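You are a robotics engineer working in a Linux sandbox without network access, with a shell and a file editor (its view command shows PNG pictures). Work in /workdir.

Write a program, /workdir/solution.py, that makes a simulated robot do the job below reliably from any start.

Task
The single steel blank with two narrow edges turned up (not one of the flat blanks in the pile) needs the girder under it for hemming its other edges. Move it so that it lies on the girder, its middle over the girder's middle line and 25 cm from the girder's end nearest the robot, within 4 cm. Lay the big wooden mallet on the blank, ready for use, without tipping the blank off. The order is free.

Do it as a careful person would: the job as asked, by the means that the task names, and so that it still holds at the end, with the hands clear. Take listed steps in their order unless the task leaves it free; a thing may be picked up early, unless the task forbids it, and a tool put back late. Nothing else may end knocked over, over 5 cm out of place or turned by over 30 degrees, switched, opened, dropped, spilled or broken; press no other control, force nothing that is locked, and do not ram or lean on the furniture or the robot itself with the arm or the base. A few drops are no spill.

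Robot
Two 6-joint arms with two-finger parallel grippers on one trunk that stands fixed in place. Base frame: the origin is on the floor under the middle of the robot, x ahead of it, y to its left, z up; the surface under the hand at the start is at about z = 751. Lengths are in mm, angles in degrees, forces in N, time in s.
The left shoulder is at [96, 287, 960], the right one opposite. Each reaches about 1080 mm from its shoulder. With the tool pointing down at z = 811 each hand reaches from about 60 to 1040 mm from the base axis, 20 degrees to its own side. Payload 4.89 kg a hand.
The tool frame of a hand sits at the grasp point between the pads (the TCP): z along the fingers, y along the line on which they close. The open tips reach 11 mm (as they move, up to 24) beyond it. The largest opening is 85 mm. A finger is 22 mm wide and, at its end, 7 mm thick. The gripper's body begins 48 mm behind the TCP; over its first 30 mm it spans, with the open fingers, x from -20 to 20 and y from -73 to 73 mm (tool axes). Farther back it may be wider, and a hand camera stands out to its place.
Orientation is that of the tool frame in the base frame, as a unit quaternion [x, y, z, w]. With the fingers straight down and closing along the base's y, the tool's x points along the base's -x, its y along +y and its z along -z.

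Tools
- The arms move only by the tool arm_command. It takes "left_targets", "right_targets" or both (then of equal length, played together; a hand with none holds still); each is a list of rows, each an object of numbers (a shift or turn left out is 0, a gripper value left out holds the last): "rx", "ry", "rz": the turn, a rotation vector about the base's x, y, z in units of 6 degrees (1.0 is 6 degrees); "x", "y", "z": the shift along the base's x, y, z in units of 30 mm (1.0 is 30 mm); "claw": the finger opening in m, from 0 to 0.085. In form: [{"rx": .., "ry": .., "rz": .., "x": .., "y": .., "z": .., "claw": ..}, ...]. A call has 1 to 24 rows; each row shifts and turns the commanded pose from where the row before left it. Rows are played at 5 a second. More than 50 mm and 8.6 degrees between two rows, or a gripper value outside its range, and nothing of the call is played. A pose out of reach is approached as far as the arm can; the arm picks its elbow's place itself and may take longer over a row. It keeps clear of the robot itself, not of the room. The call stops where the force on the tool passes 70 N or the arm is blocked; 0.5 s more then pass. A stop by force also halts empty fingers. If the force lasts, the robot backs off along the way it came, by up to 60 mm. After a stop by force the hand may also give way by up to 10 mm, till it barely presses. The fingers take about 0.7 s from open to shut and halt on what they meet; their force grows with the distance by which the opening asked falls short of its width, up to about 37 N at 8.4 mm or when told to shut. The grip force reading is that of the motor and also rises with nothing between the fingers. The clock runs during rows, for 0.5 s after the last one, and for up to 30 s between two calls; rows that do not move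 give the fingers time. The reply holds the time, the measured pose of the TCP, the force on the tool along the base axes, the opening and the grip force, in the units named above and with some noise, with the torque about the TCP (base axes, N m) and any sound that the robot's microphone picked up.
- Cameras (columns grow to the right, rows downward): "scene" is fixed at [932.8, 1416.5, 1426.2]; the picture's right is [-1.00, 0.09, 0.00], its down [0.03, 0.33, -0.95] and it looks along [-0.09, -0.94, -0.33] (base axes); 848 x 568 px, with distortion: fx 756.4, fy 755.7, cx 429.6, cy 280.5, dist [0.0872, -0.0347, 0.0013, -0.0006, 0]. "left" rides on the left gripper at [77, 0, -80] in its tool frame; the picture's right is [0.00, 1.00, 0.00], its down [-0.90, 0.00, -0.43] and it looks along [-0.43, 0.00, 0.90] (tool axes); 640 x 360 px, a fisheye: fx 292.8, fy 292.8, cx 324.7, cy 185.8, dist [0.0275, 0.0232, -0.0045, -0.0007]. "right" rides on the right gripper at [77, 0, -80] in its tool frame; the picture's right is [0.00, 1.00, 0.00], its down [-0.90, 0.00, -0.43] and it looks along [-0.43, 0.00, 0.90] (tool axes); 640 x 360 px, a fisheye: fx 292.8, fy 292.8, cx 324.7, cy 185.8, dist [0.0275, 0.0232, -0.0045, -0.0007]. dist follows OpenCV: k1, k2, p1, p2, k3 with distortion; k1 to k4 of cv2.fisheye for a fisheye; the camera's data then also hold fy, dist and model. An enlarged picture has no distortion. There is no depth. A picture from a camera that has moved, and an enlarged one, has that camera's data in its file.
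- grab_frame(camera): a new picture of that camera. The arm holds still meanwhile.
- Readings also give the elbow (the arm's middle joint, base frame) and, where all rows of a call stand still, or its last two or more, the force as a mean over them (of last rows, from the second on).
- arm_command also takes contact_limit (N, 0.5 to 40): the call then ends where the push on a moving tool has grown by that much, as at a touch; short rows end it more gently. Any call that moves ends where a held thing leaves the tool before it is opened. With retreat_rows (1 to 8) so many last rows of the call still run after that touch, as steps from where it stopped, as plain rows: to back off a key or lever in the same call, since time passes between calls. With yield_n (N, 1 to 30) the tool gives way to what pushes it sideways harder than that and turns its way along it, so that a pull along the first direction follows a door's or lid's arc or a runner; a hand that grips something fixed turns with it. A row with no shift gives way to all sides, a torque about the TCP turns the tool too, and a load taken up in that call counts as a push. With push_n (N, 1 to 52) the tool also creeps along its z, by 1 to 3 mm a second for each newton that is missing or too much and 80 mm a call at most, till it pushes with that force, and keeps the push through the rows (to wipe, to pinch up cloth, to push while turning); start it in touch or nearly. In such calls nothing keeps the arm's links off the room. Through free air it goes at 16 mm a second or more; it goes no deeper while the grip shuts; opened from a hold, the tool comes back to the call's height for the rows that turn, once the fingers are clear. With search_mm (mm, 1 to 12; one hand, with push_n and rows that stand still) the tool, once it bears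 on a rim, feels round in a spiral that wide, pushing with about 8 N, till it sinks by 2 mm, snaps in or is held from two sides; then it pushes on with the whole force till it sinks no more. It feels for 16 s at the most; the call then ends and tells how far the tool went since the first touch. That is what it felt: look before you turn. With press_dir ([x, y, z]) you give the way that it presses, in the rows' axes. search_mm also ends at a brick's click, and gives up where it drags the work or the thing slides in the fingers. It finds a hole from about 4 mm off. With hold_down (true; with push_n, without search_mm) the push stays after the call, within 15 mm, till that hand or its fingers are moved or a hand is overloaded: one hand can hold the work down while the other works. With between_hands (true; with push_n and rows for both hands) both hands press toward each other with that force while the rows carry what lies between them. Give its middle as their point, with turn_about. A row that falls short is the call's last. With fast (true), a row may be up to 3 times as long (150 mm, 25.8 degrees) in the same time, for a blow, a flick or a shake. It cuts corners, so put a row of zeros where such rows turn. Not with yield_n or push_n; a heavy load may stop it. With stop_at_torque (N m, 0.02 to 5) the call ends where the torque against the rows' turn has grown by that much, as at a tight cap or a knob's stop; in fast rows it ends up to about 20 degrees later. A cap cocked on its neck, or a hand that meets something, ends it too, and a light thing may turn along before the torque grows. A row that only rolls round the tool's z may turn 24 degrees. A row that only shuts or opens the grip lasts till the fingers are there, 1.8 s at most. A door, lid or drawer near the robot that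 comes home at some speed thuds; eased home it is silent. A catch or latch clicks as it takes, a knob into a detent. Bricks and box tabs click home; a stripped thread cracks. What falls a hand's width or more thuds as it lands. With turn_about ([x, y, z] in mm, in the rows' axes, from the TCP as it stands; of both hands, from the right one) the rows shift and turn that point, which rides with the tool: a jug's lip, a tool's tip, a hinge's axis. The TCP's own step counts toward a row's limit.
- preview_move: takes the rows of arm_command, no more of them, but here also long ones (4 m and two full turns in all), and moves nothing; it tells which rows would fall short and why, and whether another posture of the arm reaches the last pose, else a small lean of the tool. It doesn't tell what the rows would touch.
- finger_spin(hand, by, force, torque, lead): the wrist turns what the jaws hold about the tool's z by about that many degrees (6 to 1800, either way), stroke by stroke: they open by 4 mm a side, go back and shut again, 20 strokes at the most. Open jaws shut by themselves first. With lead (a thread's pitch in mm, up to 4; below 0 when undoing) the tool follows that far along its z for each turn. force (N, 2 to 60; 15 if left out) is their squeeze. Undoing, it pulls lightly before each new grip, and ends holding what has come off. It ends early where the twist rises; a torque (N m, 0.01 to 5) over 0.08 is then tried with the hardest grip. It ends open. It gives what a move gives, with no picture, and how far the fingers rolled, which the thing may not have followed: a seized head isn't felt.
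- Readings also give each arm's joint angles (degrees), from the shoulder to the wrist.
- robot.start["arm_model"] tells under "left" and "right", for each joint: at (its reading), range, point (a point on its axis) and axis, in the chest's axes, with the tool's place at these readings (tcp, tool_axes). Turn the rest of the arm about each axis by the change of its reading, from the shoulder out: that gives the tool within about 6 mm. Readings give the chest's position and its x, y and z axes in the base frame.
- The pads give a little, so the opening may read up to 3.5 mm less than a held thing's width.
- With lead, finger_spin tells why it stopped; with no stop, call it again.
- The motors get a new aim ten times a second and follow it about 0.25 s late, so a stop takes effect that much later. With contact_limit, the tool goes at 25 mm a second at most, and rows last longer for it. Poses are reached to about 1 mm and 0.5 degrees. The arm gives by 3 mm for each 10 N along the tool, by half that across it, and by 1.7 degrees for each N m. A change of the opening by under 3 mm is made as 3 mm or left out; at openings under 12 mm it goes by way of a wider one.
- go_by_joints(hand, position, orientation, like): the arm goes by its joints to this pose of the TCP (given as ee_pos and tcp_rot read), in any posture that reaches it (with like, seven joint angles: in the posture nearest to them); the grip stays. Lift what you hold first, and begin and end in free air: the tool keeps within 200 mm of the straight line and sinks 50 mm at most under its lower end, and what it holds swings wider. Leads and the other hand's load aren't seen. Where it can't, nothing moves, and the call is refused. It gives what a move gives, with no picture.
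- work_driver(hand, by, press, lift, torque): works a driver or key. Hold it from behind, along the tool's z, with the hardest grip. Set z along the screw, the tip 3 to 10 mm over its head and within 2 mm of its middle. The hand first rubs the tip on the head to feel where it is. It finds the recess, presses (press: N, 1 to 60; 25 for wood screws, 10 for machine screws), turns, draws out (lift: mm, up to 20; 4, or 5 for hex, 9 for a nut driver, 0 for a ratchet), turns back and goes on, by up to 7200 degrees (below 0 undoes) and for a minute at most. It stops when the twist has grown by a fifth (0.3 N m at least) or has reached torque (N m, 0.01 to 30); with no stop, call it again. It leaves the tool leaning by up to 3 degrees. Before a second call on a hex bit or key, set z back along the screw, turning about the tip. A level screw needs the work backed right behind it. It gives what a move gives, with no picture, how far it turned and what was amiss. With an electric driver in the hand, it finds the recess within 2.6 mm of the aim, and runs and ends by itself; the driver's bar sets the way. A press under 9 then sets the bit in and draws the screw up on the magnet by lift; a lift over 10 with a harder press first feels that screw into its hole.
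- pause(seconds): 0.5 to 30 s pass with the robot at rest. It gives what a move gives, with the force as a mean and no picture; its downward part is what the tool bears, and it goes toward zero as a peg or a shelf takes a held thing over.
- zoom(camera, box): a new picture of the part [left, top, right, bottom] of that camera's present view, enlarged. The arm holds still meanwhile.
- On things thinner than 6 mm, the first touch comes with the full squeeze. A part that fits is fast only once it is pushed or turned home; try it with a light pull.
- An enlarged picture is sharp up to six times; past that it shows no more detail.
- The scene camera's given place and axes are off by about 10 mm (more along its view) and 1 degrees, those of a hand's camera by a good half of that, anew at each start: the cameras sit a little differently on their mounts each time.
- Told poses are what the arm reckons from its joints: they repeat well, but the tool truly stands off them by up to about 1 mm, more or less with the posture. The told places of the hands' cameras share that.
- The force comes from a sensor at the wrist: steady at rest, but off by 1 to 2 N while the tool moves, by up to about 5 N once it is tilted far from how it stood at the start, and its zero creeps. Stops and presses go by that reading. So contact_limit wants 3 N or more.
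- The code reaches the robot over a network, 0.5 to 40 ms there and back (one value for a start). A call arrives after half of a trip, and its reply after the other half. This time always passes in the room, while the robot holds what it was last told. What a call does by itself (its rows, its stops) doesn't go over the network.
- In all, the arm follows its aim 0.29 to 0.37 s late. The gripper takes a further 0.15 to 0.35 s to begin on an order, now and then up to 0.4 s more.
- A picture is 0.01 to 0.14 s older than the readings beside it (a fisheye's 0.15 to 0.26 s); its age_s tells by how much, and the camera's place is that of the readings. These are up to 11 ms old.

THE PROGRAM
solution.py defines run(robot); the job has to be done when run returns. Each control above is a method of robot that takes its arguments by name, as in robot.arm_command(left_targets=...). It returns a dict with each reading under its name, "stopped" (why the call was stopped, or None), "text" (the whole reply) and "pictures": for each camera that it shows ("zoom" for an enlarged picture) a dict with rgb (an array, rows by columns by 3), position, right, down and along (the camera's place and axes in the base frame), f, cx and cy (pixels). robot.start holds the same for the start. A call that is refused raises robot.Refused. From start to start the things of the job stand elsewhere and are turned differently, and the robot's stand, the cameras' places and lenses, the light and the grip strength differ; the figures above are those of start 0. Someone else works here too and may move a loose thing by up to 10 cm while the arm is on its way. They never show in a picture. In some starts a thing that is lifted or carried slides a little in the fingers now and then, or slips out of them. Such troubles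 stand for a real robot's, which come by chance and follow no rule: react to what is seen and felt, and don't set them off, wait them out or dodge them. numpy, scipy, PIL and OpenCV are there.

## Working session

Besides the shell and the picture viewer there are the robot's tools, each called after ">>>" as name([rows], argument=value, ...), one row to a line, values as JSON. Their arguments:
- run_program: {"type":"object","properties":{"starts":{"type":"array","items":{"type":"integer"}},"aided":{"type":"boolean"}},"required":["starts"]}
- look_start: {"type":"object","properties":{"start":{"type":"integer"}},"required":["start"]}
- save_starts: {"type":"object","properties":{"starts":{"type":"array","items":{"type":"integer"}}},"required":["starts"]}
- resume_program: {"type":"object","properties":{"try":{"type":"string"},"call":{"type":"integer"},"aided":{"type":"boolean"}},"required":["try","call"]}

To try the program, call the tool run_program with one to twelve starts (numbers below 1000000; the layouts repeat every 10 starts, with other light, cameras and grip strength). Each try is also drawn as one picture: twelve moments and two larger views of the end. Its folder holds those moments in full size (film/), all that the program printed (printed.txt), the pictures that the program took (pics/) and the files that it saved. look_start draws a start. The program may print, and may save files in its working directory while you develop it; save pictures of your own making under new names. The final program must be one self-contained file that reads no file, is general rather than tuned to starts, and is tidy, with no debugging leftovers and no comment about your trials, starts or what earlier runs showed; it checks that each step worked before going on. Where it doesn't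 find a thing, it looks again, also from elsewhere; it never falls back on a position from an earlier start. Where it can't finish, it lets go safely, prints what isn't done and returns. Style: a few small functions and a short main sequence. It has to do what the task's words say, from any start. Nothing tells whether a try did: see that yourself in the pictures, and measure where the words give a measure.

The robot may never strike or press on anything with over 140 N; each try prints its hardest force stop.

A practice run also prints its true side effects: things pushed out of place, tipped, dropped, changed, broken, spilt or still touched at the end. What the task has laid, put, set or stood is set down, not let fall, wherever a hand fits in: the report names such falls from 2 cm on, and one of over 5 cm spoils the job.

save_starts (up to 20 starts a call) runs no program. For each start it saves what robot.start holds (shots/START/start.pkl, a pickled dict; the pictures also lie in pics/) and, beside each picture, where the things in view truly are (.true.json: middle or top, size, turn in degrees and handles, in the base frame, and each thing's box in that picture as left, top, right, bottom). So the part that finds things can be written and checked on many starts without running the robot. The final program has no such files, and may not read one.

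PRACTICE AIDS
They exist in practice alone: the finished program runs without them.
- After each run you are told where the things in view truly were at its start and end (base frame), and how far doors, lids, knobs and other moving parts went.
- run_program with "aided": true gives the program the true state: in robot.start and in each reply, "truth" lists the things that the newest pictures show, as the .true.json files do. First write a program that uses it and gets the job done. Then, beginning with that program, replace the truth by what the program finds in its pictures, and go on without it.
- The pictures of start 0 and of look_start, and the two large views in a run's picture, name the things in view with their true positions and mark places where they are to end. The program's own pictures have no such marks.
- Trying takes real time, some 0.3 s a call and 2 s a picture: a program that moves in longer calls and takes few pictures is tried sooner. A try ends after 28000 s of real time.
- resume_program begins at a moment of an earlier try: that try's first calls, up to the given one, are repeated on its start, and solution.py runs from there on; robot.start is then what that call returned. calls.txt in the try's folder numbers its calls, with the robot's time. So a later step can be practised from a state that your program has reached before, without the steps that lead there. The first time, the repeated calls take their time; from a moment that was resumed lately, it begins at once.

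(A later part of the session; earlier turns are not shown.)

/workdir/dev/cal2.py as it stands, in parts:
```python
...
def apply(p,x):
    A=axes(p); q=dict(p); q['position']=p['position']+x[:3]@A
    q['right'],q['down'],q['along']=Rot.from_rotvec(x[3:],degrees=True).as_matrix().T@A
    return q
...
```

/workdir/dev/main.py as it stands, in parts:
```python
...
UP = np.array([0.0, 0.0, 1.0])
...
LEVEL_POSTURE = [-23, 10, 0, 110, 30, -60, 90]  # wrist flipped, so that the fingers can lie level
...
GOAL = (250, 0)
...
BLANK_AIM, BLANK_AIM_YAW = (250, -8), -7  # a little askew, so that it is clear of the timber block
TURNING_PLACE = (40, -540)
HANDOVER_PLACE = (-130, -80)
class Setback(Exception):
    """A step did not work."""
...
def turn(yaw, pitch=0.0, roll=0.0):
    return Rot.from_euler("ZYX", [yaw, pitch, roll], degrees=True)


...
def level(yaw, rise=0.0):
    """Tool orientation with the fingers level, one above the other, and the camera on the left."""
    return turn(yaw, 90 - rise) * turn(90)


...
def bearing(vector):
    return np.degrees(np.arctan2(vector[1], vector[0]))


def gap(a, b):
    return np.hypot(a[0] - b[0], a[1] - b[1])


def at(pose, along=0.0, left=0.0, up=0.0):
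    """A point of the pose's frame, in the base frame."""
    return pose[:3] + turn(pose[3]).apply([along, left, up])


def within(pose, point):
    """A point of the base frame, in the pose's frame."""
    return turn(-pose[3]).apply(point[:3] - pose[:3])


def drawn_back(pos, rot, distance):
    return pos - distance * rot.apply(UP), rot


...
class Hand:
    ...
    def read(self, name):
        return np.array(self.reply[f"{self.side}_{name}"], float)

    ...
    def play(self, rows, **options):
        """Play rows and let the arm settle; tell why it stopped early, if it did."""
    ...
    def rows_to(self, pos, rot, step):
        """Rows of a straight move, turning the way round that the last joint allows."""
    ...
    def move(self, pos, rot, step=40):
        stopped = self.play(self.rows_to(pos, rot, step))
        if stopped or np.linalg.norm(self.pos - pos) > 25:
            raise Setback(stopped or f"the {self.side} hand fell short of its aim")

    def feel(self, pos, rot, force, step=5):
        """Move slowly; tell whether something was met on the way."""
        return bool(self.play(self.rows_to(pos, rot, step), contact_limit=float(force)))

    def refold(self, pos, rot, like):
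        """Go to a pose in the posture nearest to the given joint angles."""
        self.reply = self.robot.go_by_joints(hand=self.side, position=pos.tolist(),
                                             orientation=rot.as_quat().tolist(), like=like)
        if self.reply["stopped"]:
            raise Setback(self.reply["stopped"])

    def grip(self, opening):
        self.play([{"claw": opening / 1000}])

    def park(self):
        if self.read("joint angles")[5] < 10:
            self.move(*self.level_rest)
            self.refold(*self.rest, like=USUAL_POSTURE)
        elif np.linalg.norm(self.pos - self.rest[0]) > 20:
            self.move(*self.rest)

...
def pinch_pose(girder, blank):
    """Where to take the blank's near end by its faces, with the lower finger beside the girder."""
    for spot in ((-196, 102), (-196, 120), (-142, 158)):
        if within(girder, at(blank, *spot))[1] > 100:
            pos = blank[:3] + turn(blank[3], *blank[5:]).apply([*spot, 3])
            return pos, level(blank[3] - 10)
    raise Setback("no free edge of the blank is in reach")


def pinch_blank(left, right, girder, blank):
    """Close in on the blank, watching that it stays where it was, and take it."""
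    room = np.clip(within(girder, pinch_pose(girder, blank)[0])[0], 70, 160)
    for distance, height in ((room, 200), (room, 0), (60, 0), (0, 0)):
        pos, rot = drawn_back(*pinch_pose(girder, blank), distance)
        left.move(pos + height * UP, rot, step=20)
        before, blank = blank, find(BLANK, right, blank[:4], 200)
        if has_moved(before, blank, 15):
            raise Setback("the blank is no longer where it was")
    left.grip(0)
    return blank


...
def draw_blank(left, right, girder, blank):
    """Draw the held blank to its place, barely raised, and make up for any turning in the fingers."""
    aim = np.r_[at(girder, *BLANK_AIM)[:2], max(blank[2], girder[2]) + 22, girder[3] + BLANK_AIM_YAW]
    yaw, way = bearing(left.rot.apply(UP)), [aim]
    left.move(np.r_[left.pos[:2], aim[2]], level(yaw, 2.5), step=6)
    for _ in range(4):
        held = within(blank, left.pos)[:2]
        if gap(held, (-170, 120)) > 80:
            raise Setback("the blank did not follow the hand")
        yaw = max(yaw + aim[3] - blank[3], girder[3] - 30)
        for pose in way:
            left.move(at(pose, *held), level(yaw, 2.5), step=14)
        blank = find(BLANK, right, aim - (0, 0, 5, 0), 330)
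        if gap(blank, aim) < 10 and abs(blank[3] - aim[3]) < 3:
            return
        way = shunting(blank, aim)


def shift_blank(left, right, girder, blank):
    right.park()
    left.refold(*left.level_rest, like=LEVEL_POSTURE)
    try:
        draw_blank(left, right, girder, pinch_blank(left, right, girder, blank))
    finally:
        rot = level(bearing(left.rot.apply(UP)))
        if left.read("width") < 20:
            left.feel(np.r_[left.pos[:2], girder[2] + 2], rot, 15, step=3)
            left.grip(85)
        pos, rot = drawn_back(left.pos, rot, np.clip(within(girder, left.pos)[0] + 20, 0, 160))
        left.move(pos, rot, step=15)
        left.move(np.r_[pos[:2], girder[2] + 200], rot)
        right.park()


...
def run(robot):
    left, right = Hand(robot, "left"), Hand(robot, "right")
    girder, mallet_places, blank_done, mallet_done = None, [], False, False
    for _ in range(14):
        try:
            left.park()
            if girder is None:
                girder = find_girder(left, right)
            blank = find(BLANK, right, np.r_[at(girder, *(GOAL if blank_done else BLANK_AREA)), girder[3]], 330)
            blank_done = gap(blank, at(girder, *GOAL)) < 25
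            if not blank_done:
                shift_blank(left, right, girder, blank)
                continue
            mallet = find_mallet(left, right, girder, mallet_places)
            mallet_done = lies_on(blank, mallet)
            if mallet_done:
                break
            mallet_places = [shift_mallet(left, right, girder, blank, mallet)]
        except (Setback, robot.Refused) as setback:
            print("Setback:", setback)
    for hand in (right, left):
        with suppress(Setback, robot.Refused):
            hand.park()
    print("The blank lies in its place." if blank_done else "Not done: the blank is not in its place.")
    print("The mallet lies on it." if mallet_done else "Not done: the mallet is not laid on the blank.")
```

```bash
cd /workdir; ls runs/012_start103 runs/012_start103/film; cut -c1-230 runs/012_start103/log.txt | grep -v '^  r' | head -90
```

```text
runs/012_start103:
calls.txt
film
film.png
log.pkl
log.txt
pics
printed.txt
solution.py

runs/012_start103/film:
00_0s.png
01_30s.png
02_55s.png
03_93s.png
04_122s.png
05_158s.png
06_200s.png
07_256s.png
08_324s.png
09_450s.png
10_562s.png
11_686s.png
  l 1.9 [ 459.9  530.4 1220.3] F [-0.4 -0.2  0.5] T [ 0.4 -0.5 -0.2] w 85.2 0.0 q [-34 -12   0  89  77  90 -34]  
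SEE 0 t6.8 girder2  0.66 [583.1 250.6 900.7  -1.9  -3.4] err [  1.9   3.6 -16.3  -0.9] tilt 0.0
SEE 1 t11.6 girder2  0.68 [585.4 253.6 902.2  -1.6  -3.1] err [  4.3   6.6 -14.8  -0.6] tilt 0.0
  l 20.3 [ 615.4  253.2 1102.6] F [-0.2  0.2 -0.3] T [-0.4 -0.2  0. ] w 85.2 0.1 q [ 3 10  0 85 95 90  2]  
  l 22.5 [615.8 252.7 947.3] F [-0.1  0.4  0.7] T [-0.9  0.   0. ] w 85.2 0.0 q [  3  16   0 101 117  90   2]  
  l 25.2 [616.2 252.7 928. ] F [-0.2 -0.1  1. ] T [-0.2  0.1  0.2] w 85.2 0.3 q [  3  17   0 103 120  90   2] {'contact_limit': 4.0} ('TXT', ["stopped in row 11 (left hand): the force on the tool changed by as much as was asked; t
  l 27.2 [ 614.6  252.6 1102.4] F [-0.4  0.2 -0.6] T [-0.4 -0.5 -0.1] w 85.2 0.0 q [ 3 10  0 85 95 90  2]  
  l 30.1 [ 460.   529.9 1220. ] F [-0.3  0.  -0.3] T [ 0.  -0.4 -0.1] w 85.2 0.0 q [-34 -12   0  89  77  90 -34]  
FAULT 3 blank_slip
SEE 2 t36.4 blank2  0.62 [1066.   406.4  920.9    2.2   -0.6    0.3   -1.2] err [4.  0.4 4.9 0.2] tilt 1.0
  l 48.0 [ 707.6  522.4 1122.8] F [ 0.8 -0.2  1.8] T [1.1 1.8 0.7] w 85.2 0.0 q [-36   7   0 107  24 -46  90]  
SEE 3 t54.8 blank2  0.65 [1066.6  406.6  922.3    2.1   -0.8    0.3   -1.2] err [4.6 0.6 6.3 0.1] tilt 1.0
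  l 59.0 [708.  523.4 923.9] F [1.1 0.  2. ] T [1.2 1.9 0.5] w 85.2 0.0 q [-37  25   0 119  54 -45  90]  
SEE 4 t62.5 blank2  0.64 [1067.7  407.   921.9    2.1   -0.8    0.2   -1.2] err [5.7 1.  5.9 0.1] tilt 1.0
  l 66.0 [809.3 509.7 922.8] F [0.5 0.2 2. ] T [1.2 2.1 0.2] w 85.2 0.1 q [-28  34   0 103  47 -54  90]  
SEE 5 t69.6 blank2  0.65 [1069.9  408.9  919.2    2.2    0.1    0.5   -1.4] err [7.9 2.9 3.2 0.2] tilt 1.0
  l 72.7 [869.6 503.9 921.8] F [0.7 0.4 1.5] T [1.  1.3 0.1] w 85.2 0.0 q [-25  40   0  92  42 -57  90]  
SEE 6 t76.2 blank2  0.62 [1066.7  406.2  922.4    2.    -0.7    0.4   -1.5] err [4.7 0.2 6.4 0. ] tilt 1.0
  l 80.8 [869.6 504.2 921.7] F [ 0.7 -0.2 -3.2] T [2.4 3.2 0.7] w 1.2 85.2 q [-25  40   0  92  41 -57  90]  
  l 82.9 [869.4 504.7 945.2] F [ 1.4  0.1 -6.6] T [ 9.3 16.9  0.8] w 1.5 85.6 q [-25  39   0  92  44 -57  92]  
  l 85.5 [787.5 452.9 944.8] F [ 1.6  0.1 -7. ] T [11.2 17.2  1.1] w 1.5 85.3 q [-25  30   0 108  52 -53  92]  
  l 87.4 [787.6 452.4 944.8] F [ 0.6  0.1 -3.5] T [2.2 2.  0.6] w 29.9 2.6 q [-25  30   0 108  51 -53  92]  
  l 90.6 [631.8 485.  945. ] F [ 2.1 -0.6 -3. ] T [1.5 0.6 0.6] w 29.9 1.7 q [-41  15   0 132  58 -37  91]  
  l 92.6 [ 631.3  486.6 1117.3] F [ 0.5  0.1 -3.3] T [2.1 1.9 0.4] w 29.9 2.3 q [-42  -4   0 118  24 -36  89]  
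Setback: forced slip
  l 98.5 [ 690.3  449.7 1129.4] F [ 0.1  1.1 -2.5] T [ 2.   2.8 -0.5] w 29.9 2.2 q [-30   2   0 111  23 -50  90]  
SEE 7 t109.3 blank2  0.68 [867.6 269.5 921.5  25.1  -0.8   0.1  -0.2] err [5.6 1.5 3.5 0.1] tilt 0.0
  l 121.5 [ 591.6  330.8 1124.1] F [2.2 1.8 2.6] T [ 0.   2.5 -1.1] w 29.9 0.0 q [   4   -7    0  121   24 -109   90]  
SEE 8 t128.1 blank2  0.68 [867.4 269.  920.3  25.1  -0.5   0.2  -0.2] err [5.4 1.  2.3 0.1] tilt 0.0
  l 132.6 [590.4 330.4 937.6] F [-5.   7.  49.4] T [-4.7  8.2 -1.1] w 27.5 0.1 q [   4   14    0  135   59 -109   91]  
SEE 9 t137.1 blank2  0.67 [867.8 269.3 918.7  25.   -0.4   0.1  -0.4] err [ 5.8  1.3  0.7 -0. ] tilt 0.0
  l 139.5 [591.3 330.7 938.3] F [-3.6  0.9 15.3] T [-1.6  5.  -0.1] w 29.2 0.0 q [   3   14    0  135   58 -108   92]  ('TXT', ['stops so far: 1, the hardest at 105 N', 'stopped in row 2 (left hand): the force on the tool passed i
  l 140.9 [571.4 326.  935.8] F [4.3 1.6 6.7] T [-0.4  2.   0. ] w 26.0 0.0 q [   5   13    0  138   61 -110   90]  ('TXT', ['stops so far: 1, the hardest at 105 N'])
  l 142.9 [ 566.6  323.3 1116. ] F [1.6 1.1 2.4] T [ 0.   2.3 -0.3] w 26.4 0.0 q [   5  -10    0  124   24 -110   90]  ('TXT', ['stops so far: 1, the hardest at 105 N'])
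Setback: stopped in row 2 (left hand): the force on the tool passed its limit at 105 N (the readings are from after the stop); the commanded pose is now the measured one
  l 150.1 [ 690.4  449.9 1130.1] F [ 0.9 -0.1  1.8] T [1.3 1.5 0.7] w 26.4 0.1 q [-30   2   0 111  23 -49  90]  ('TXT', ['stops so far: 1, the hardest at 105 N'])
SEE 10 t160.0 blank2  0.68 [868.8 270.  920.6  25.1  -0.4   0.2  -0.3] err [6.8 2.  2.6 0.1] tilt 0.0
  l 172.5 [ 590.5  331.6 1124.2] F [2.  1.1 2.9] T [-0.2  3.1 -0.2] w 26.4 0.1 q [   3   -7    0  121   24 -108   90]  ('TXT', ['stops so far: 1, the hardest at 105 N'])
SEE 11 t179.0 blank2  0.68 [866.2 268.1 921.5  25.1  -0.9   0.2  -0.2] err [4.2 0.1 3.5 0.1] tilt 0.0
  l 181.8 [ 568.8  325.5 1124. ] F [2.  1.4 3. ] T [-0.3  3.1 -0.5] w 26.4 0.0 q [   5  -10    0  123   23 -110   90]  ('TXT', ['stops so far: 1, the hardest at 105 N'])
  l 183.0 [ 568.1  325.6 1116.8] F [1.4 1.  2.9] T [-0.2  3.  -0.1] w 26.4 0.0 q [   5  -10    0  124   24 -110   90]  ('TXT', ['stops so far: 1, the hardest at 105 N'])
Setback: no free edge of the blank is in reach
  l 189.7 [ 690.3  450.5 1130.1] F [ 0.6 -0.2  1.4] T [1.2 1.1 0.8] w 26.4 0.0 q [-30   2   0 111  23 -50  90]  ('TXT', ['stops so far: 1, the hardest at 105 N'])
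SEE 12 t199.6 blank2  0.68 [867.7 269.5 921.7  25.1  -0.7   0.2  -0.3] err [5.7 1.5 3.7 0.1] tilt 0.0
  l 212.1 [ 590.6  330.7 1124.9] F [1.7 1.1 3.2] T [-0.2  3.4  0. ] w 26.4 0.1 q [   4   -7    0  121   24 -109   90]  ('TXT', ['stops so far: 1, the hardest at 105 N'])
SEE 13 t218.6 blank2  0.69 [866.7 268.8 921.   25.   -0.8   0.2  -0.2] err [4.7 0.8 3.  0. ] tilt 0.0
  l 223.2 [591.7 331.2 936. ] F [-3.8  2.9 42.8] T [-4.9  7.7 -0.3] w 24.0 0.2 q [   3   14    0  135   59 -108   91]  ('TXT', ['stops so far: 1, the hardest at 105 N'])
SEE 14 t227.6 blank2  0.68 [866.9 268.7 919.4  25.   -0.7   0.1  -0.3] err [ 4.9  0.7  1.4 -0. ] tilt 0.0
  l 229.8 [593.8 331.4 936.8] F [-0.6  0.3 14.3] T [-1.6  4.1  0.2] w 25.7 0.1 q [   3   14    0  134   58 -108   91]  ('TXT', ['stops so far: 2, the hardest at 105 N', 'stopped in row 3 (left hand): the force on the tool passed i
  l 231.2 [569.6 325.2 934.1] F [3.8 1.5 6.1] T [-0.5  2.4 -0.2] w 22.8 0.1 q [   4   13    0  138   61 -109   90]  ('TXT', ['stops so far: 2, the hardest at 105 N'])
  l 233.3 [ 567.3  324.5 1116.7] F [1.9 1.1 2.2] T [ 0.1  2.  -0.1] w 22.8 0.1 q [   5  -10    0  124   24 -109   90]  ('TXT', ['stops so far: 2, the hardest at 105 N'])
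Setback: stopped in row 3 (left hand): the force on the tool passed its limit at 88 N (the readings are from after the stop); the commanded pose is now the measured one
  l 240.4 [ 690.7  449.7 1129.4] F [1.  0.2 1.6] T [1.2 1.5 0.2] w 22.8 0.0 q [-30   2   0 111  23 -50  90]  ('TXT', ['stops so far: 2, the hardest at 105 N'])
SEE 15 t250.3 blank2  0.68 [868.7 270.  920.6  25.   -0.5   0.1  -0.3] err [6.7 2.  2.6 0. ] tilt 0.0
  l 262.6 [ 590.5  331.7 1122.9] F [2.  1.8 2.5] T [-0.1  2.4 -1.1] w 22.8 0.1 q [   3   -7    0  121   24 -108   90]  ('TXT', ['stops so far: 2, the hardest at 105 N'])
SEE 16 t269.1 blank2  0.68 [867.5 269.  919.8  25.1  -0.5   0.1  -0.1] err [5.5 1.  1.8 0.1] tilt 0.0
  l 273.6 [590.  330.4 934.4] F [-4.1  6.4 40.1] T [-3.6  6.5 -1.1] w 20.7 0.0 q [   4   15    0  135   60 -109   91]  ('TXT', ['stops so far: 2, the hardest at 105 N'])
SEE 17 t278.0 blank2  0.68 [867.9 269.4 919.1  25.   -0.4   0.1  -0.3] err [ 5.9  1.4  1.1 -0. ] tilt 0.0
  l 280.3 [594.5 331.2 934.2] F [-2.9  1.  37.7] T [-3.9  5.9 -0.9] w 20.7 0.0 q [   3   14    0  134   57 -107   91]  ('TXT', ['stops so far: 3, the hardest at 108 N', 'stopped in row 3 (left hand): the force on the tool passed i
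  l 281.7 [567.2 324.6 932.7] F [3.7 2.4 5.9] T [-0.3  2.6 -1.1] w 19.2 0.1 q [   5   14    0  138   64 -110   90]  ('TXT', ['stops so far: 3, the hardest at 108 N'])
  l 283.8 [ 567.5  324.5 1117. ] F [1.8 1.9 2.2] T [ 0.   2.2 -1.5] w 19.2 0.1 q [   4  -10    0  124   24 -108   90]  ('TXT', ['stops so far: 3, the hardest at 108 N'])
Setback: stopped in row 3 (left hand): the force on the tool passed its limit at 108 N (the readings are from after the stop); the commanded pose is now the measured one
  l 290.9 [ 690.2  449.8 1129.5] F [0.9 0.  1.7] T [1.2 1.4 0.5] w 19.2 0.1 q [-30   2   0 111  23 -50  90]  ('TXT', ['stops so far: 3, the hardest at 108 N'])
SEE 18 t300.8 blank2  0.68 [868.2 269.9 921.3  25.   -0.6   0.1  -0.2] err [6.2 1.9 3.3 0. ] tilt 0.0
  l 313.1 [ 591.   330.8 1124.2] F [2.1 1.9 3.1] T [-0.3  3.4 -1.2] w 19.2 0.1 q [   4   -7    0  121   23 -109   90]  ('TXT', ['stops so far: 3, the hardest at 108 N'])
SEE 19 t319.7 blank2  0.68 [867.  269.3 920.2  25.   -0.7   0.1  -0.3] err [5.  1.3 2.2 0. ] tilt 0.0
  l 324.2 [591.1 331.  932.8] F [-3.8  4.1 34.2] T [-3.7  7.1 -1.5] w 17.7 0.0 q [   4   15    0  135   60 -109   90]  ('TXT', ['stops so far: 3, the hardest at 108 N'])
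SEE 20 t328.6 blank2  0.68 [867.4 268.9 920.1  25.   -0.6   0.1  -0.3] err [ 5.4  0.9  2.1 -0. ] tilt 0.0
  l 330.8 [594.4 331.3 933.2] F [-3.8  2.  13.7] T [-1.9  5.5 -2.3] w 18.9 0.0 q [   3   14    0  134   58 -107   91]  ('TXT', ['stops so far: 4, the hardest at 108 N', 'stopped in row 3 (left hand): the force on the tool passed i
  l 331.9 [594.2 331.5 931.8] F [-1.3 -0.3  7.2] T [-1.2  3.9 -1.6] w 15.6 0.0 q [   3   15    0  135   59 -108   91] {'contact_limit': 15.0} ('TXT', ['stops so far: 4, the hardest at 108 N', "stopped in row 3 (left hand): the for
  l 334.3 [601.4 334.7 959. ] F [1.9 1.2 3.1] T [ 0.   3.3 -0.2] w 70.0 2.1 q [   2   11    0  133   54 -107   92]  ('TXT', ['stops so far: 5, the hardest at 108 N', 'stopped in row 1 (left hand): the force on the tool passed its 
  l 336.0 [568.5 326.1 956.8] F [2.2 1.6 2.9] T [-0.1  2.9 -0.7] w 64.4 0.1 q [   4    9    0  137   57 -109   89]  ('TXT', ['stops so far: 5, the hardest at 108 N'])
  l 338.0 [ 568.9  326.4 1117.2] F [1.5 1.9 2.4] T [-0.1  2.5 -1.4] w 64.4 0.1 q [   4  -10    0  124   24 -109   90]  ('TXT', ['stops so far: 5, the hardest at 108 N'])
Setback: stopped in row 3 (left hand): the force on the tool passed its limit at 89 N (the readings are from after the stop); the commanded pose is now the measured one
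  l 344.3 [ 690.8  449.6 1129.4] F [0.6 0.3 1.9] T [1.4 2.  0.1] w 64.4 0.1 q [-30   2   0 111  24 -50  90]  ('TXT', ['stops so far: 5, the hardest at 108 N'])
SEE 21 t355.0 blank2  0.69 [867.9 269.8 921.9  25.   -0.7   0.1  -0.3] err [5.9 1.8 3.9 0. ] tilt 0.0
  l 367.3 [ 591.   331.  1124.6] F [2.3 1.6 2.8] T [-0.2  3.1 -0.7] w 64.4 0.1 q [   4   -7    0  121   24 -109   90]  ('TXT', ['stops so far: 5, the hardest at 108 N'])
SEE 22 t374.1 blank2  0.66 [864.3 265.4 927.4  25.   -1.9   0.   -0.3] err [ 2.3 -2.6  9.4  0. ] tilt 0.0
  l 376.7 [ 569.7  325.7 1124.6] F [2.2 1.3 3.3] T [-0.3  3.5 -0.3] w 64.4 0.2 q [   5  -10    0  123   23 -110   90]  ('TXT', ['stops so far: 5, the hardest at 108 N'])
  l 378.0 [ 568.1  324.8 1117.7] F [1.8 1.4 3.2] T [-0.4  3.5 -0.4] w 64.4 0.0 q [   5   -9    0  124   25 -110   90]  ('TXT', ['stops so far: 5, the hardest at 108 N'])
Setback: no free edge of the blank is in reach
  l 384.6 [ 689.8  449.4 1129.4] F [ 0.6 -0.2  1.8] T [1.2 1.8 1. ] w 64.4 0.0 q [-30   2   0 111  23 -50  90]  ('TXT', ['stops so far: 5, the hardest at 108 N'])
SEE 23 t394.5 blank2  0.69 [867.8 269.3 921.7  25.   -0.8   0.1  -0.2] err [ 5.8  1.3  3.7 -0. ] tilt 0.0
  l 406.8 [ 590.7  331.  1124.6] F [2.  1.8 3. ] T [-0.2  3.1 -1. ] w 64.4 0.1 q [   3   -7    0  121   24 -108   90]  ('TXT', ['stops so far: 5, the hardest at 108 N'])
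SEE 24 t413.3 blank2  0.68 [866.6 268.7 921.3  25.1  -0.8   0.2  -0.2] err [4.6 0.7 3.3 0.1] tilt 0.0
  l 417.9 [591.7 331.1 952.4] F [-0.8  1.1  4.7] T [-0.7  4.3 -0.7] w 62.4 1.4 q [   4   12    0  134   58 -109   91]  ('TXT', ['stops so far: 6, the hardest at 108 N', 'stopped in row 13 (left hand): the force on the tool passed 
  l 419.3 [569.9 326.1 953.8] F [4.2 3.8 5.7] T [ 0.2  2.2 -0.3] w 60.4 0.1 q [   5   10    0  137   57 -111   90]  ('TXT', ['stops so far: 6, the hardest at 108 N'])
  l 421.3 [ 567.   323.7 1116.1] F [1.9 1.9 2.3] T [ 0.   2.1 -1.3] w 60.9 0.1 q [   6   -9    0  124   24 -111   90]  ('TXT', ['stops so far: 6, the hardest at 108 N'])
Setback: stopped in row 13 (left hand): the force on the tool passed its limit at 77 N (the readings are from after the stop); the commanded pose is now the measured one
  l 428.0 [ 690.7  449.9 1129.9] F [ 0.6 -0.1  1.8] T [1.2 1.7 0.7] w 60.9 0.1 q [-30   2   0 111  23 -50  90]  ('TXT', ['stops so far: 6, the hardest at 108 N'])
```

```bash
cd /workdir; cut -c1-230 runs/012_start108/log.txt | grep -v '^  r' | head -50
```

```text
  l 2.5 [ 458.9  530.6 1219.8] F [0.3 0.  0.1] T [0.  0.4 0. ] w 85.2 0.0 q [-34 -12   0  90  77  90 -34]  
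SEE 0 t7.6 girder2  0.61 [567.8 100.5 921.2   5.5  -2.5] err [ 0.5  5.2 -6.8 -0.5] tilt 0.0
SEE 1 t12.6 girder2  0.60 [569.2 103.1 921.2   5.5  -0.8] err [ 1.8  7.8 -6.8 -0.5] tilt 0.0
  l 21.7 [ 600.3  106.3 1120.8] F [ 0.5  0.2 -0.1] T [-0.2  0.8 -0.1] w 85.2 0.1 q [18 16  0 75 91 90 23]  
  l 24.0 [598.9 107.2 965.9] F [0.2 0.4 0.5] T [-0.6  0.4  0. ] w 85.2 0.0 q [ 18  20   0  92 113  90  23]  
  l 27.1 [599.  106.9 939.1] F [ 0.  -0.2  0.9] T [0.3 0.3 0.1] w 85.2 0.1 q [ 18  22   0  95 116  90  23] {'contact_limit': 4.0} ('TXT', ["stopped in row 13 (left hand): the force on the tool changed by as much as was asked; the 
  l 29.3 [ 599.   106.1 1120.9] F [-0.3 -0.3  0.1] T [ 0.4 -0.3 -0.2] w 85.2 0.1 q [18 16  0 75 91 90 23]  
  l 32.8 [ 459.8  529.7 1220.6] F [ 0.5 -0.2  0. ] T [0.4 0.6 0. ] w 85.2 0.0 q [-34 -12   0  90  77  90 -34]  
FAULT 8 blank_slip_late
SEE 2 t39.3 blank2  0.59 [1026.7  314.8  935.8    8.6   -0.1    0.4   -0.4] err [ 2.7  5.8  7.8 -0.4] tilt 1.0
  l 51.0 [ 657.3  390.8 1139.4] F [-3.2  0.3 10.2] T [ 0.7 15.4 -0.1] w 85.2 0.2 q [-18  -5   0 116  22 -70  90]  
SEE 3 t57.8 blank2  0.63 [1023.6  315.9  938.8    8.8   -0.4    0.6   -0. ] err [-0.4  6.9 10.8 -0.2] tilt 1.0
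  l 62.0 [654.5 389.1 943.5] F [-2.9 -0.2 10.9] T [ 0.4 16.1  0.7] w 85.2 0.1 q [-18  15   0 131  57 -71  90]  
SEE 4 t65.7 blank2  0.64 [1025.   316.2  937.     8.9   -0.2    0.5   -0.2] err [ 1.   7.2  9.  -0.1] tilt 1.0
  l 69.2 [756.3 388.2 941.6] F [-3.6 -0.1 10.7] T [ 0.4 16.   0.5] w 85.2 0.0 q [-14  26   0 114  50 -75  90]  
SEE 5 t73.0 blank2  0.64 [1024.1  316.5  937.7    8.6   -0.4    0.5   -0.1] err [ 0.1  7.5  9.7 -0.4] tilt 1.0
  l 75.9 [814.6 387.9 941.5] F [-3.3  0.3 10.1] T [ 0.3 15.  -0.1] w 85.2 0.1 q [-12  32   0 104  46 -77  90]  
SEE 6 t79.6 blank2  0.60 [1023.9  315.2  937.8    8.8   -0.8    0.3   -0. ] err [-0.1  6.2  9.8 -0.2] tilt 1.0
  l 84.2 [815.3 388.1 941.7] F [-3.3  0.1  3.8] T [ 3.3 21.3 -0.1] w 1.2 63.6 q [-12  31   0 104  44 -77  89]  
  l 86.4 [814.5 387.7 959.4] F [-3.3 -0.2  2.2] T [ 7.7 35.4  0.5] w 1.6 64.2 q [-12  30   0 105  49 -77  91]  
  l 90.1 [677.8 272.5 959.5] F [-2.9  0.5  1.4] T [12.6 31.8  0.3] w 1.6 64.0 q [ -4  18   0 125  57 -77  91]  
  l 92.0 [679.  272.3 960.4] F [-3.  -0.4  6.7] T [ 2.9 16.9  1.2] w 30.4 1.8 q [ -3  18   0 125  57 -78  91]  
  l 95.2 [535.3 293.2 960.4] F [-2.3  0.3  5.6] T [ 3.1 16.   0.3] w 30.4 2.6 q [-11  -1   0 147  56 -70  90]  
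  l 98.2 [ 534.4  293.2 1127.1] F [-3.4  0.2  9.9] T [ 2.3 14.7  0.8] w 30.0 0.0 q [-11 -22   0 131  19 -70  90]  
Setback: forced slip
  l 104.8 [ 689.9  450.8 1130.1] F [-3.3  0.  10.1] T [ 2.6 14.9  0.9] w 30.0 0.1 q [-30   2   0 111  24 -50  90]  
SEE 7 t115.0 blank2  NONE [517. -86. 850. -33.  32.]
SEE 8 t120.4 blank2  NONE [517. -86. 850. -33.  32.]
SEE 9 t126.5 blank2  NONE [517. -86. 850. -33.  32.]
Setback: the blank was not found
SEE 10 t132.1 blank2  NONE [517. -86. 850. -33.  32.]
SEE 11 t137.6 blank2  NONE [517. -86. 850. -33.  32.]
SEE 12 t143.7 blank2  NONE [517. -86. 850. -33.  32.]
Setback: the blank was not found
SEE 13 t149.7 blank2  NONE [517. -86. 850. -33.  32.]
SEE 14 t155.3 blank2  NONE [517. -86. 850. -33.  32.]
SEE 15 t161.4 blank2  NONE [517. -86. 850. -33.  32.]
Setback: the blank was not found
SEE 16 t167.1 blank2  NONE [517. -86. 850. -33.  32.]
SEE 17 t172.6 blank2  NONE [517. -86. 850. -33.  32.]
SEE 18 t178.7 blank2  NONE [517. -86. 850. -33.  32.]
Setback: the blank was not found
SEE 19 t184.6 blank2  NONE [517. -86. 850. -33.  32.]
SEE 20 t190.1 blank2  NONE [517. -86. 850. -33.  32.]
SEE 21 t196.2 blank2  NONE [517. -86. 850. -33.  32.]
Setback: the blank was not found
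SEE 22 t201.8 blank2  NONE [517. -86. 850. -33.  32.]
SEE 23 t207.4 blank2  NONE [517. -86. 850. -33.  32.]
SEE 24 t213.5 blank2  NONE [517. -86. 850. -33.  32.]
Setback: the blank was not found
```

```bash
cd /workdir; cut -c1-200 runs/012_start106/log.txt | grep -v '^  r' | sed -n 9,45p
```

```text
FAULT 6 blank_turn
SEE 2 t38.0 blank2  0.63 [1041.4  402.1  936.2    6.7   -0.5   -0.2   -2.2] err [-3.6 -7.9  4.2 -0.3] tilt 2.0
  l 49.2 [ 674.9  489.9 1134.7] F [-1.1 -1.   3.3] T [1.5 5.  2.3] w 85.2 0.0 q [-33   0   0 113  23 -53  90]  
SEE 3 t55.7 blank2  0.64 [1039.9  402.   936.2    6.7   -0.7    0.    -2.3] err [-5.1 -8.   4.2 -0.3] tilt 2.0
  l 60.0 [673.5 489.7 936.2] F [-0.9 -0.2  3.4] T [1.3 5.1 1.3] w 85.2 0.1 q [-33  19   0 127  56 -54  90]  
SEE 4 t63.5 blank2  0.65 [1041.   402.   934.9    6.8   -0.4    0.1   -2.2] err [-4.  -8.   2.9 -0.2] tilt 2.0
  l 67.0 [774.8 483.7 934.2] F [-1.3 -0.4  3.4] T [1.2 5.1 1.6] w 85.2 0.0 q [-26  29   0 111  50 -61  91]  
SEE 5 t70.5 blank2  0.65 [1040.6  401.8  935.4    6.6   -0.5    0.1   -2.4] err [-4.4 -8.2  3.4 -0.4] tilt 2.0
  l 73.3 [833.9 480.1 934.2] F [-1.  -0.3  3.7] T [1.3 5.5 1.5] w 85.2 0.1 q [-22  35   0 100  44 -65  90]  
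SEE 6 t76.8 blank2  0.63 [1041.5  401.8  934.7    6.6   -0.7   -0.    -2.1] err [-3.5 -8.2  2.7 -0.4] tilt 2.0
  l 80.4 [833.9 480.2 933.6] F [-1.4 -0.6  3.5] T [-1.5  5.4  1.7] w 1.2 48.5 q [-22  35   0 100  44 -65  90]  
  l 82.4 [833.6 480.2 956.8] F [-1.4 -0.6 -5.2] T [ 7.4 23.5  1.9] w 2.0 48.5 q [-22  33   0 100  46 -64  90]  
  l 87.9 [639.4 333.  957.7] F [-1.3 -0.4 -5.6] T [ 6.4 23.5  1.6] w 2.3 49.6 q [ -8  14   0 133  59 -82  91]  
SEE 7 t91.8 blank2  0.66 [854.7 271.2 957.4   9.1   0.7  -0.6  -0.1] err [ 0.7 -2.8 -0.6 -0.9] tilt 1.0
  l 96.8 [675.9 432.7 957.8] F [-1.8 -0.5 -5.7] T [15.5 18.5  2.3] w 3.2 49.7 q [-36  20   0 123  60 -28  95]  
  l 101.0 [776.9 315.5 955.7] F [-1.7  0.1 -5.4] T [16.1 18.9  1.8] w 3.2 49.8 q [-16  29   0 107  50 -47  93]  
  l 104.3 [633.3 325.2 957.2] F [-1.3 -0.1 -5.8] T [15.8 18.2  2.2] w 3.2 50.0 q [-24  14   0 132  60 -39  93]  
SEE 8 t107.8 blank2  0.63 [796.7 173.7 952.5 -17.   -0.2   0.8   0.6] err [-2.3 -3.3  0.5  0. ] tilt 1.0
  l 112.0 [576.7 237.7 957.2] F [-1.4 -0.2 -4.1] T [10.4 15.9  0.7] w 4.8 51.0 q [ -3   9   0 140  62 -73  91]  
  l 114.4 [583.2 330.8 957.3] F [-1.5 -0.3 -4.1] T [ 8.5 16.3  0.6] w 4.0 50.4 q [-21   6   0 142  61 -56  91]  
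  l 116.2 [635.6 327.2 956.5] F [-1.2 -0.4 -4.8] T [ 9.8 18.8  1. ] w 4.0 50.7 q [-17  13   0 134  59 -59  91]  
SEE 9 t119.7 blank2  0.67 [833.  224.1 944.   -2.8   0.2   1.8   1. ] err [ 0.  -0.9 -3.  -0.8] tilt 3.0
  l 123.8 [636.3 327.5 937.8] F [-0.9 -0.3 -2.8] T [ 7.  11.1  1.6] w 1.2 48.5 q [-17  15   0 134  60 -59  91] {'contact_limit': 15.0} 
  l 126.7 [635.8 327.7 937.9] F [-1.2 -0.5  3.2] T [2.3 4.6 1.8] w 85.2 0.1 q [-17  15   0 134  59 -59  90]  
  l 128.9 [555.6 347.1 937.1] F [-1.1 -0.5  3.6] T [2.4 5.3 1.9] w 85.2 0.0 q [-28   6   0 147  62 -49  90]  
  l 130.9 [ 554.6  347.7 1135.9] F [-1.7 -0.1  3.1] T [2.1 4.5 1.3] w 85.2 0.1 q [-28 -21   0 129  18 -48  90]  
  l 137.4 [ 691.1  449.9 1129. ] F [-1.1 -0.3  3.3] T [1.8 4.8 1.4] w 85.2 0.2 q [-30   2   0 111  23 -50  90]  
SEE 10 t147.2 blank2  0.69 [831.5 221.7 936.1  -2.1  -0.2  -0.1   0.1] err [-2.5 -3.3  0.1 -0.1] tilt 0.0
SEE 11 t153.7 mallet2  0.65 [ 714.7 -357.2  803.8  159.2   -4.2    0.7] err [ 0.6 -1.1  2.9 -0.8] tilt 5.0
SEE 12 t159.4 mallet1  0.70 [ 716.5 -354.5  804.   159.4   -4.4    0.6] err [ 2.4  1.5  3.  -0.6] tilt 5.0
SEE 13 t161.8 mallet1  0.70 [ 716.9 -353.7  803.2  159.3   -4.9    1. ] err [ 2.9  2.3  2.3 -0.7] tilt 5.0
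SEE 14 t209.4 blank2  0.67 [833.5 222.  935.   -2.4   0.2  -0.   -0.4] err [-0.5 -3.  -1.  -0.4] tilt 0.0
  l 217.4 [ 473.   246.2 1285.1] F [ 0.1  0.5 -0.4] T [-0.5  0.3 -0.1] w 85.2 0.1 q [  8   0   0  67  60  94 -29]  
  l 219.6 [ 342.2   70.8 1285. ] F [-0.3  0.5 -0.8] T [-0.6  0.1  0. ] w 85.2 0.0 q [34  0  0 66 59 90 -3]  
SEE 15 t219.6 mallet2  0.64 [442.8 183.9 794.3  93.1  -4.6   1. ] err [-7.6  4.6 -6.6  0.1] tilt 5.0
  l 227.9 [451.8  35.7 993.2] F [ 0.2  0.5 -0.1] T [-0.3  0.5  0.3] w 85.2 0.1 q [ 37  18   0  91  95 105 132]  
SEE 16 t227.9 mallet1  0.64 [451.1 176.  793.9  93.6  -5.    1. ] err [ 0.6 -3.4 -7.   0.6] tilt 5.0
```

View /workdir/runs/012_start106/film.png

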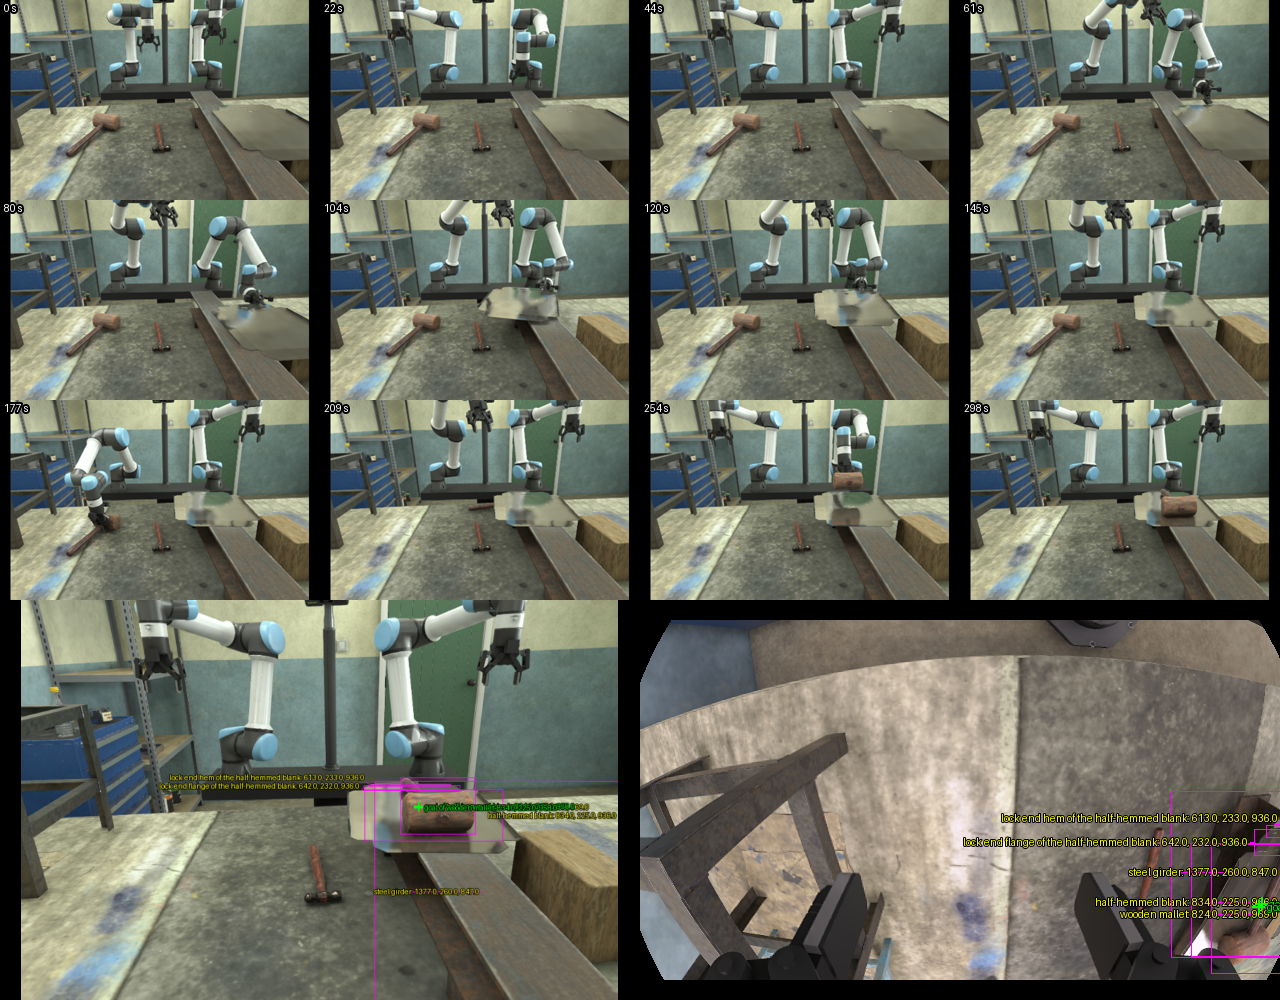

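```bash
cd /workdir; python3 - <<'E'
import re
s=open('dev/main.py').read()
def rep(a,b):
    global s
    assert s.count(a)==1,(s.count(a),a)
    s=s.replace(a,b)
rep('''TURNING_PLACE = (40, -540)''','''CLEAR_OF_GIRDER = 95  # from here on leftward a finger fits under the blank
TURNING_PLACE = (40, -540)''')
rep('''    """Where to take the blank's near end by its faces, with the lower finger beside the girder."""
    for spot in ((-196, 102), (-196, 120), (-142, 158)):
        if within(girder, at(blank, *spot))[1] > 100:
            pos = blank[:3] + turn(blank[3], *blank[5:]).apply([*spot, 3])
            return pos, level(blank[3] - 10)
''','''    """Where to take the blank's near end by its faces, with the whole hand beside the girder."""
    for spot in ((-196, 102), (-196, 120), (-142, 158)):
        if within(girder, at(blank, *spot))[1] > CLEAR_OF_GIRDER:
            pos = blank[:3] + turn(blank[3], *blank[5:]).apply([*spot, 3])
            return pos, level(np.clip(blank[3] - 10, girder[3] - 30, girder[3] - 3))
''')
rep('''        left.move(pos + height * UP, rot, step=20)
''','''        if height:
            left.move(pos + height * UP, rot, step=20)
        elif left.feel(pos, rot, 15):
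            raise Setback("the hand met something on its way to the blank")
''')
rep('''            left.move(at(pose, *held), level(yaw, 2.5), step=14)
''','''            along, aside, up = within(girder, at(pose, *held))
            left.move(at(girder, along, max(aside, CLEAR_OF_GIRDER), up), level(yaw, 2.5), step=14)
''')
rep('''def shift_blank(left, right, girder, blank):
    right.park()
    left.refold(*left.level_rest, like=LEVEL_POSTURE)
    try:
        draw_blank(left, right, girder, pinch_blank(left, right, girder, blank))
    finally:
        rot = level(bearing(left.rot.apply(UP)))
        if left.read("width") < 20:
            left.feel(np.r_[left.pos[:2], girder[2] + 2], rot, 15, step=3)
            left.grip(85)
        pos, rot = drawn_back(left.pos, rot, np.clip(within(girder, left.pos)[0] + 20, 0, 160))
        left.move(pos, rot, step=15)
        left.move(np.r_[pos[:2], girder[2] + 200], rot)
        right.park()
''','''def let_go_of_blank(left, girder):
    """Lower the blank, if it is held, onto the girder; open wide, draw back and rise."""
    rot = level(bearing(left.rot.apply(UP)))
    if left.read("width") < 70:
        left.feel(np.r_[left.pos[:2], girder[2] + 2], rot, 15, step=3)
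        left.grip(85)
    pos, rot = drawn_back(left.pos, rot, np.clip(within(girder, left.pos)[0] + 20, 0, 160))
    left.move(pos, rot, step=15)
    left.move(np.r_[pos[:2], girder[2] + 200], rot)


def shift_blank(left, right, girder, blank):
    right.park()
    left.grip(85)
    left.refold(*left.level_rest, like=LEVEL_POSTURE)
    try:
        draw_blank(left, right, girder, pinch_blank(left, right, girder, blank))
    finally:
        let_go_of_blank(left, girder)
        right.park()
''')
rep('''    for _ in range(14):
        try:
            left.park()''','''    for attempt in range(14):
        try:
            left.park()''')
rep('''gap(blank, at(girder, *GOAL)) < 25''','''gap(blank, at(girder, *GOAL)) < (32 if blank_done or attempt > 3 else 24)''')
open('dev/main.py','w').write(s)
E
cat > dev/faults2.py <<'E'


# ---- development only: forced blank faults, one per layout
_FAULTS = {0: ('open', 0.1), 1: ('shut', 0.2), 2: ('shut', 0.5), 3: ('open', 0.35), 4: ('shut', 0.75), 5: ('twist', 0.6), 6: ('turn', 14), 7: ('twist', 0.85), 8: ('open', 0.7), 9: ('shut', 0.85)}
_ENDS = [(513, 215), (498, 70), (585, 184), (581, 247), (498, 242), (571, 195), (580, 210), (490, -67), (567, 95), (507, -7)]
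_F = dict(kind=None, n=0, girder=None)
_fg = find_girder
def find_girder(left, right):
    g = _fg(left, right); tops = [928.5, 924.5, 927.5, 917.5, 929.5, 925.5, 935.5, 925.5, 928.5, 927.5]
    k = int(np.argmin([gap(g, e) + 5 * abs(g[2] + .5 - t) for e, t in zip(_ENDS, tops)]))
    _F.update(kind=_FAULTS[k], girder=g); print('FAULT', k, _F['kind']); return g
_mv = Hand.move
def _move(s, pos, rot, step=40):
    if not (_F['kind'] and step == 14 and s.read('width') < 10): return _mv(s, pos, rot, step)
    k, part = _F['kind']; _F['kind'] = None
    if k == 'turn': return _mv(s, pos, turn(part) * rot, step)
    if k == 'twist': rot = turn(22) * rot; pos = pos + (0, -25, 0)
    rows = s.rows_to(pos, rot, step); n = int(len(rows) * part) + 1
    s.play(rows[:n])
    if k == 'shut':
        z = s.pos[2]; s.grip(85); _mv(s, *drawn_back(s.pos, s.rot, 62), 14); s.grip(0)
    else: s.grip(30)
    raise Setback('forced slip')
Hand.move = _move
E
cat dev/main.py dev/faults2.py dev/probe.py > solution.py; python3 -c "import solution"
```

```text
(no output)
```

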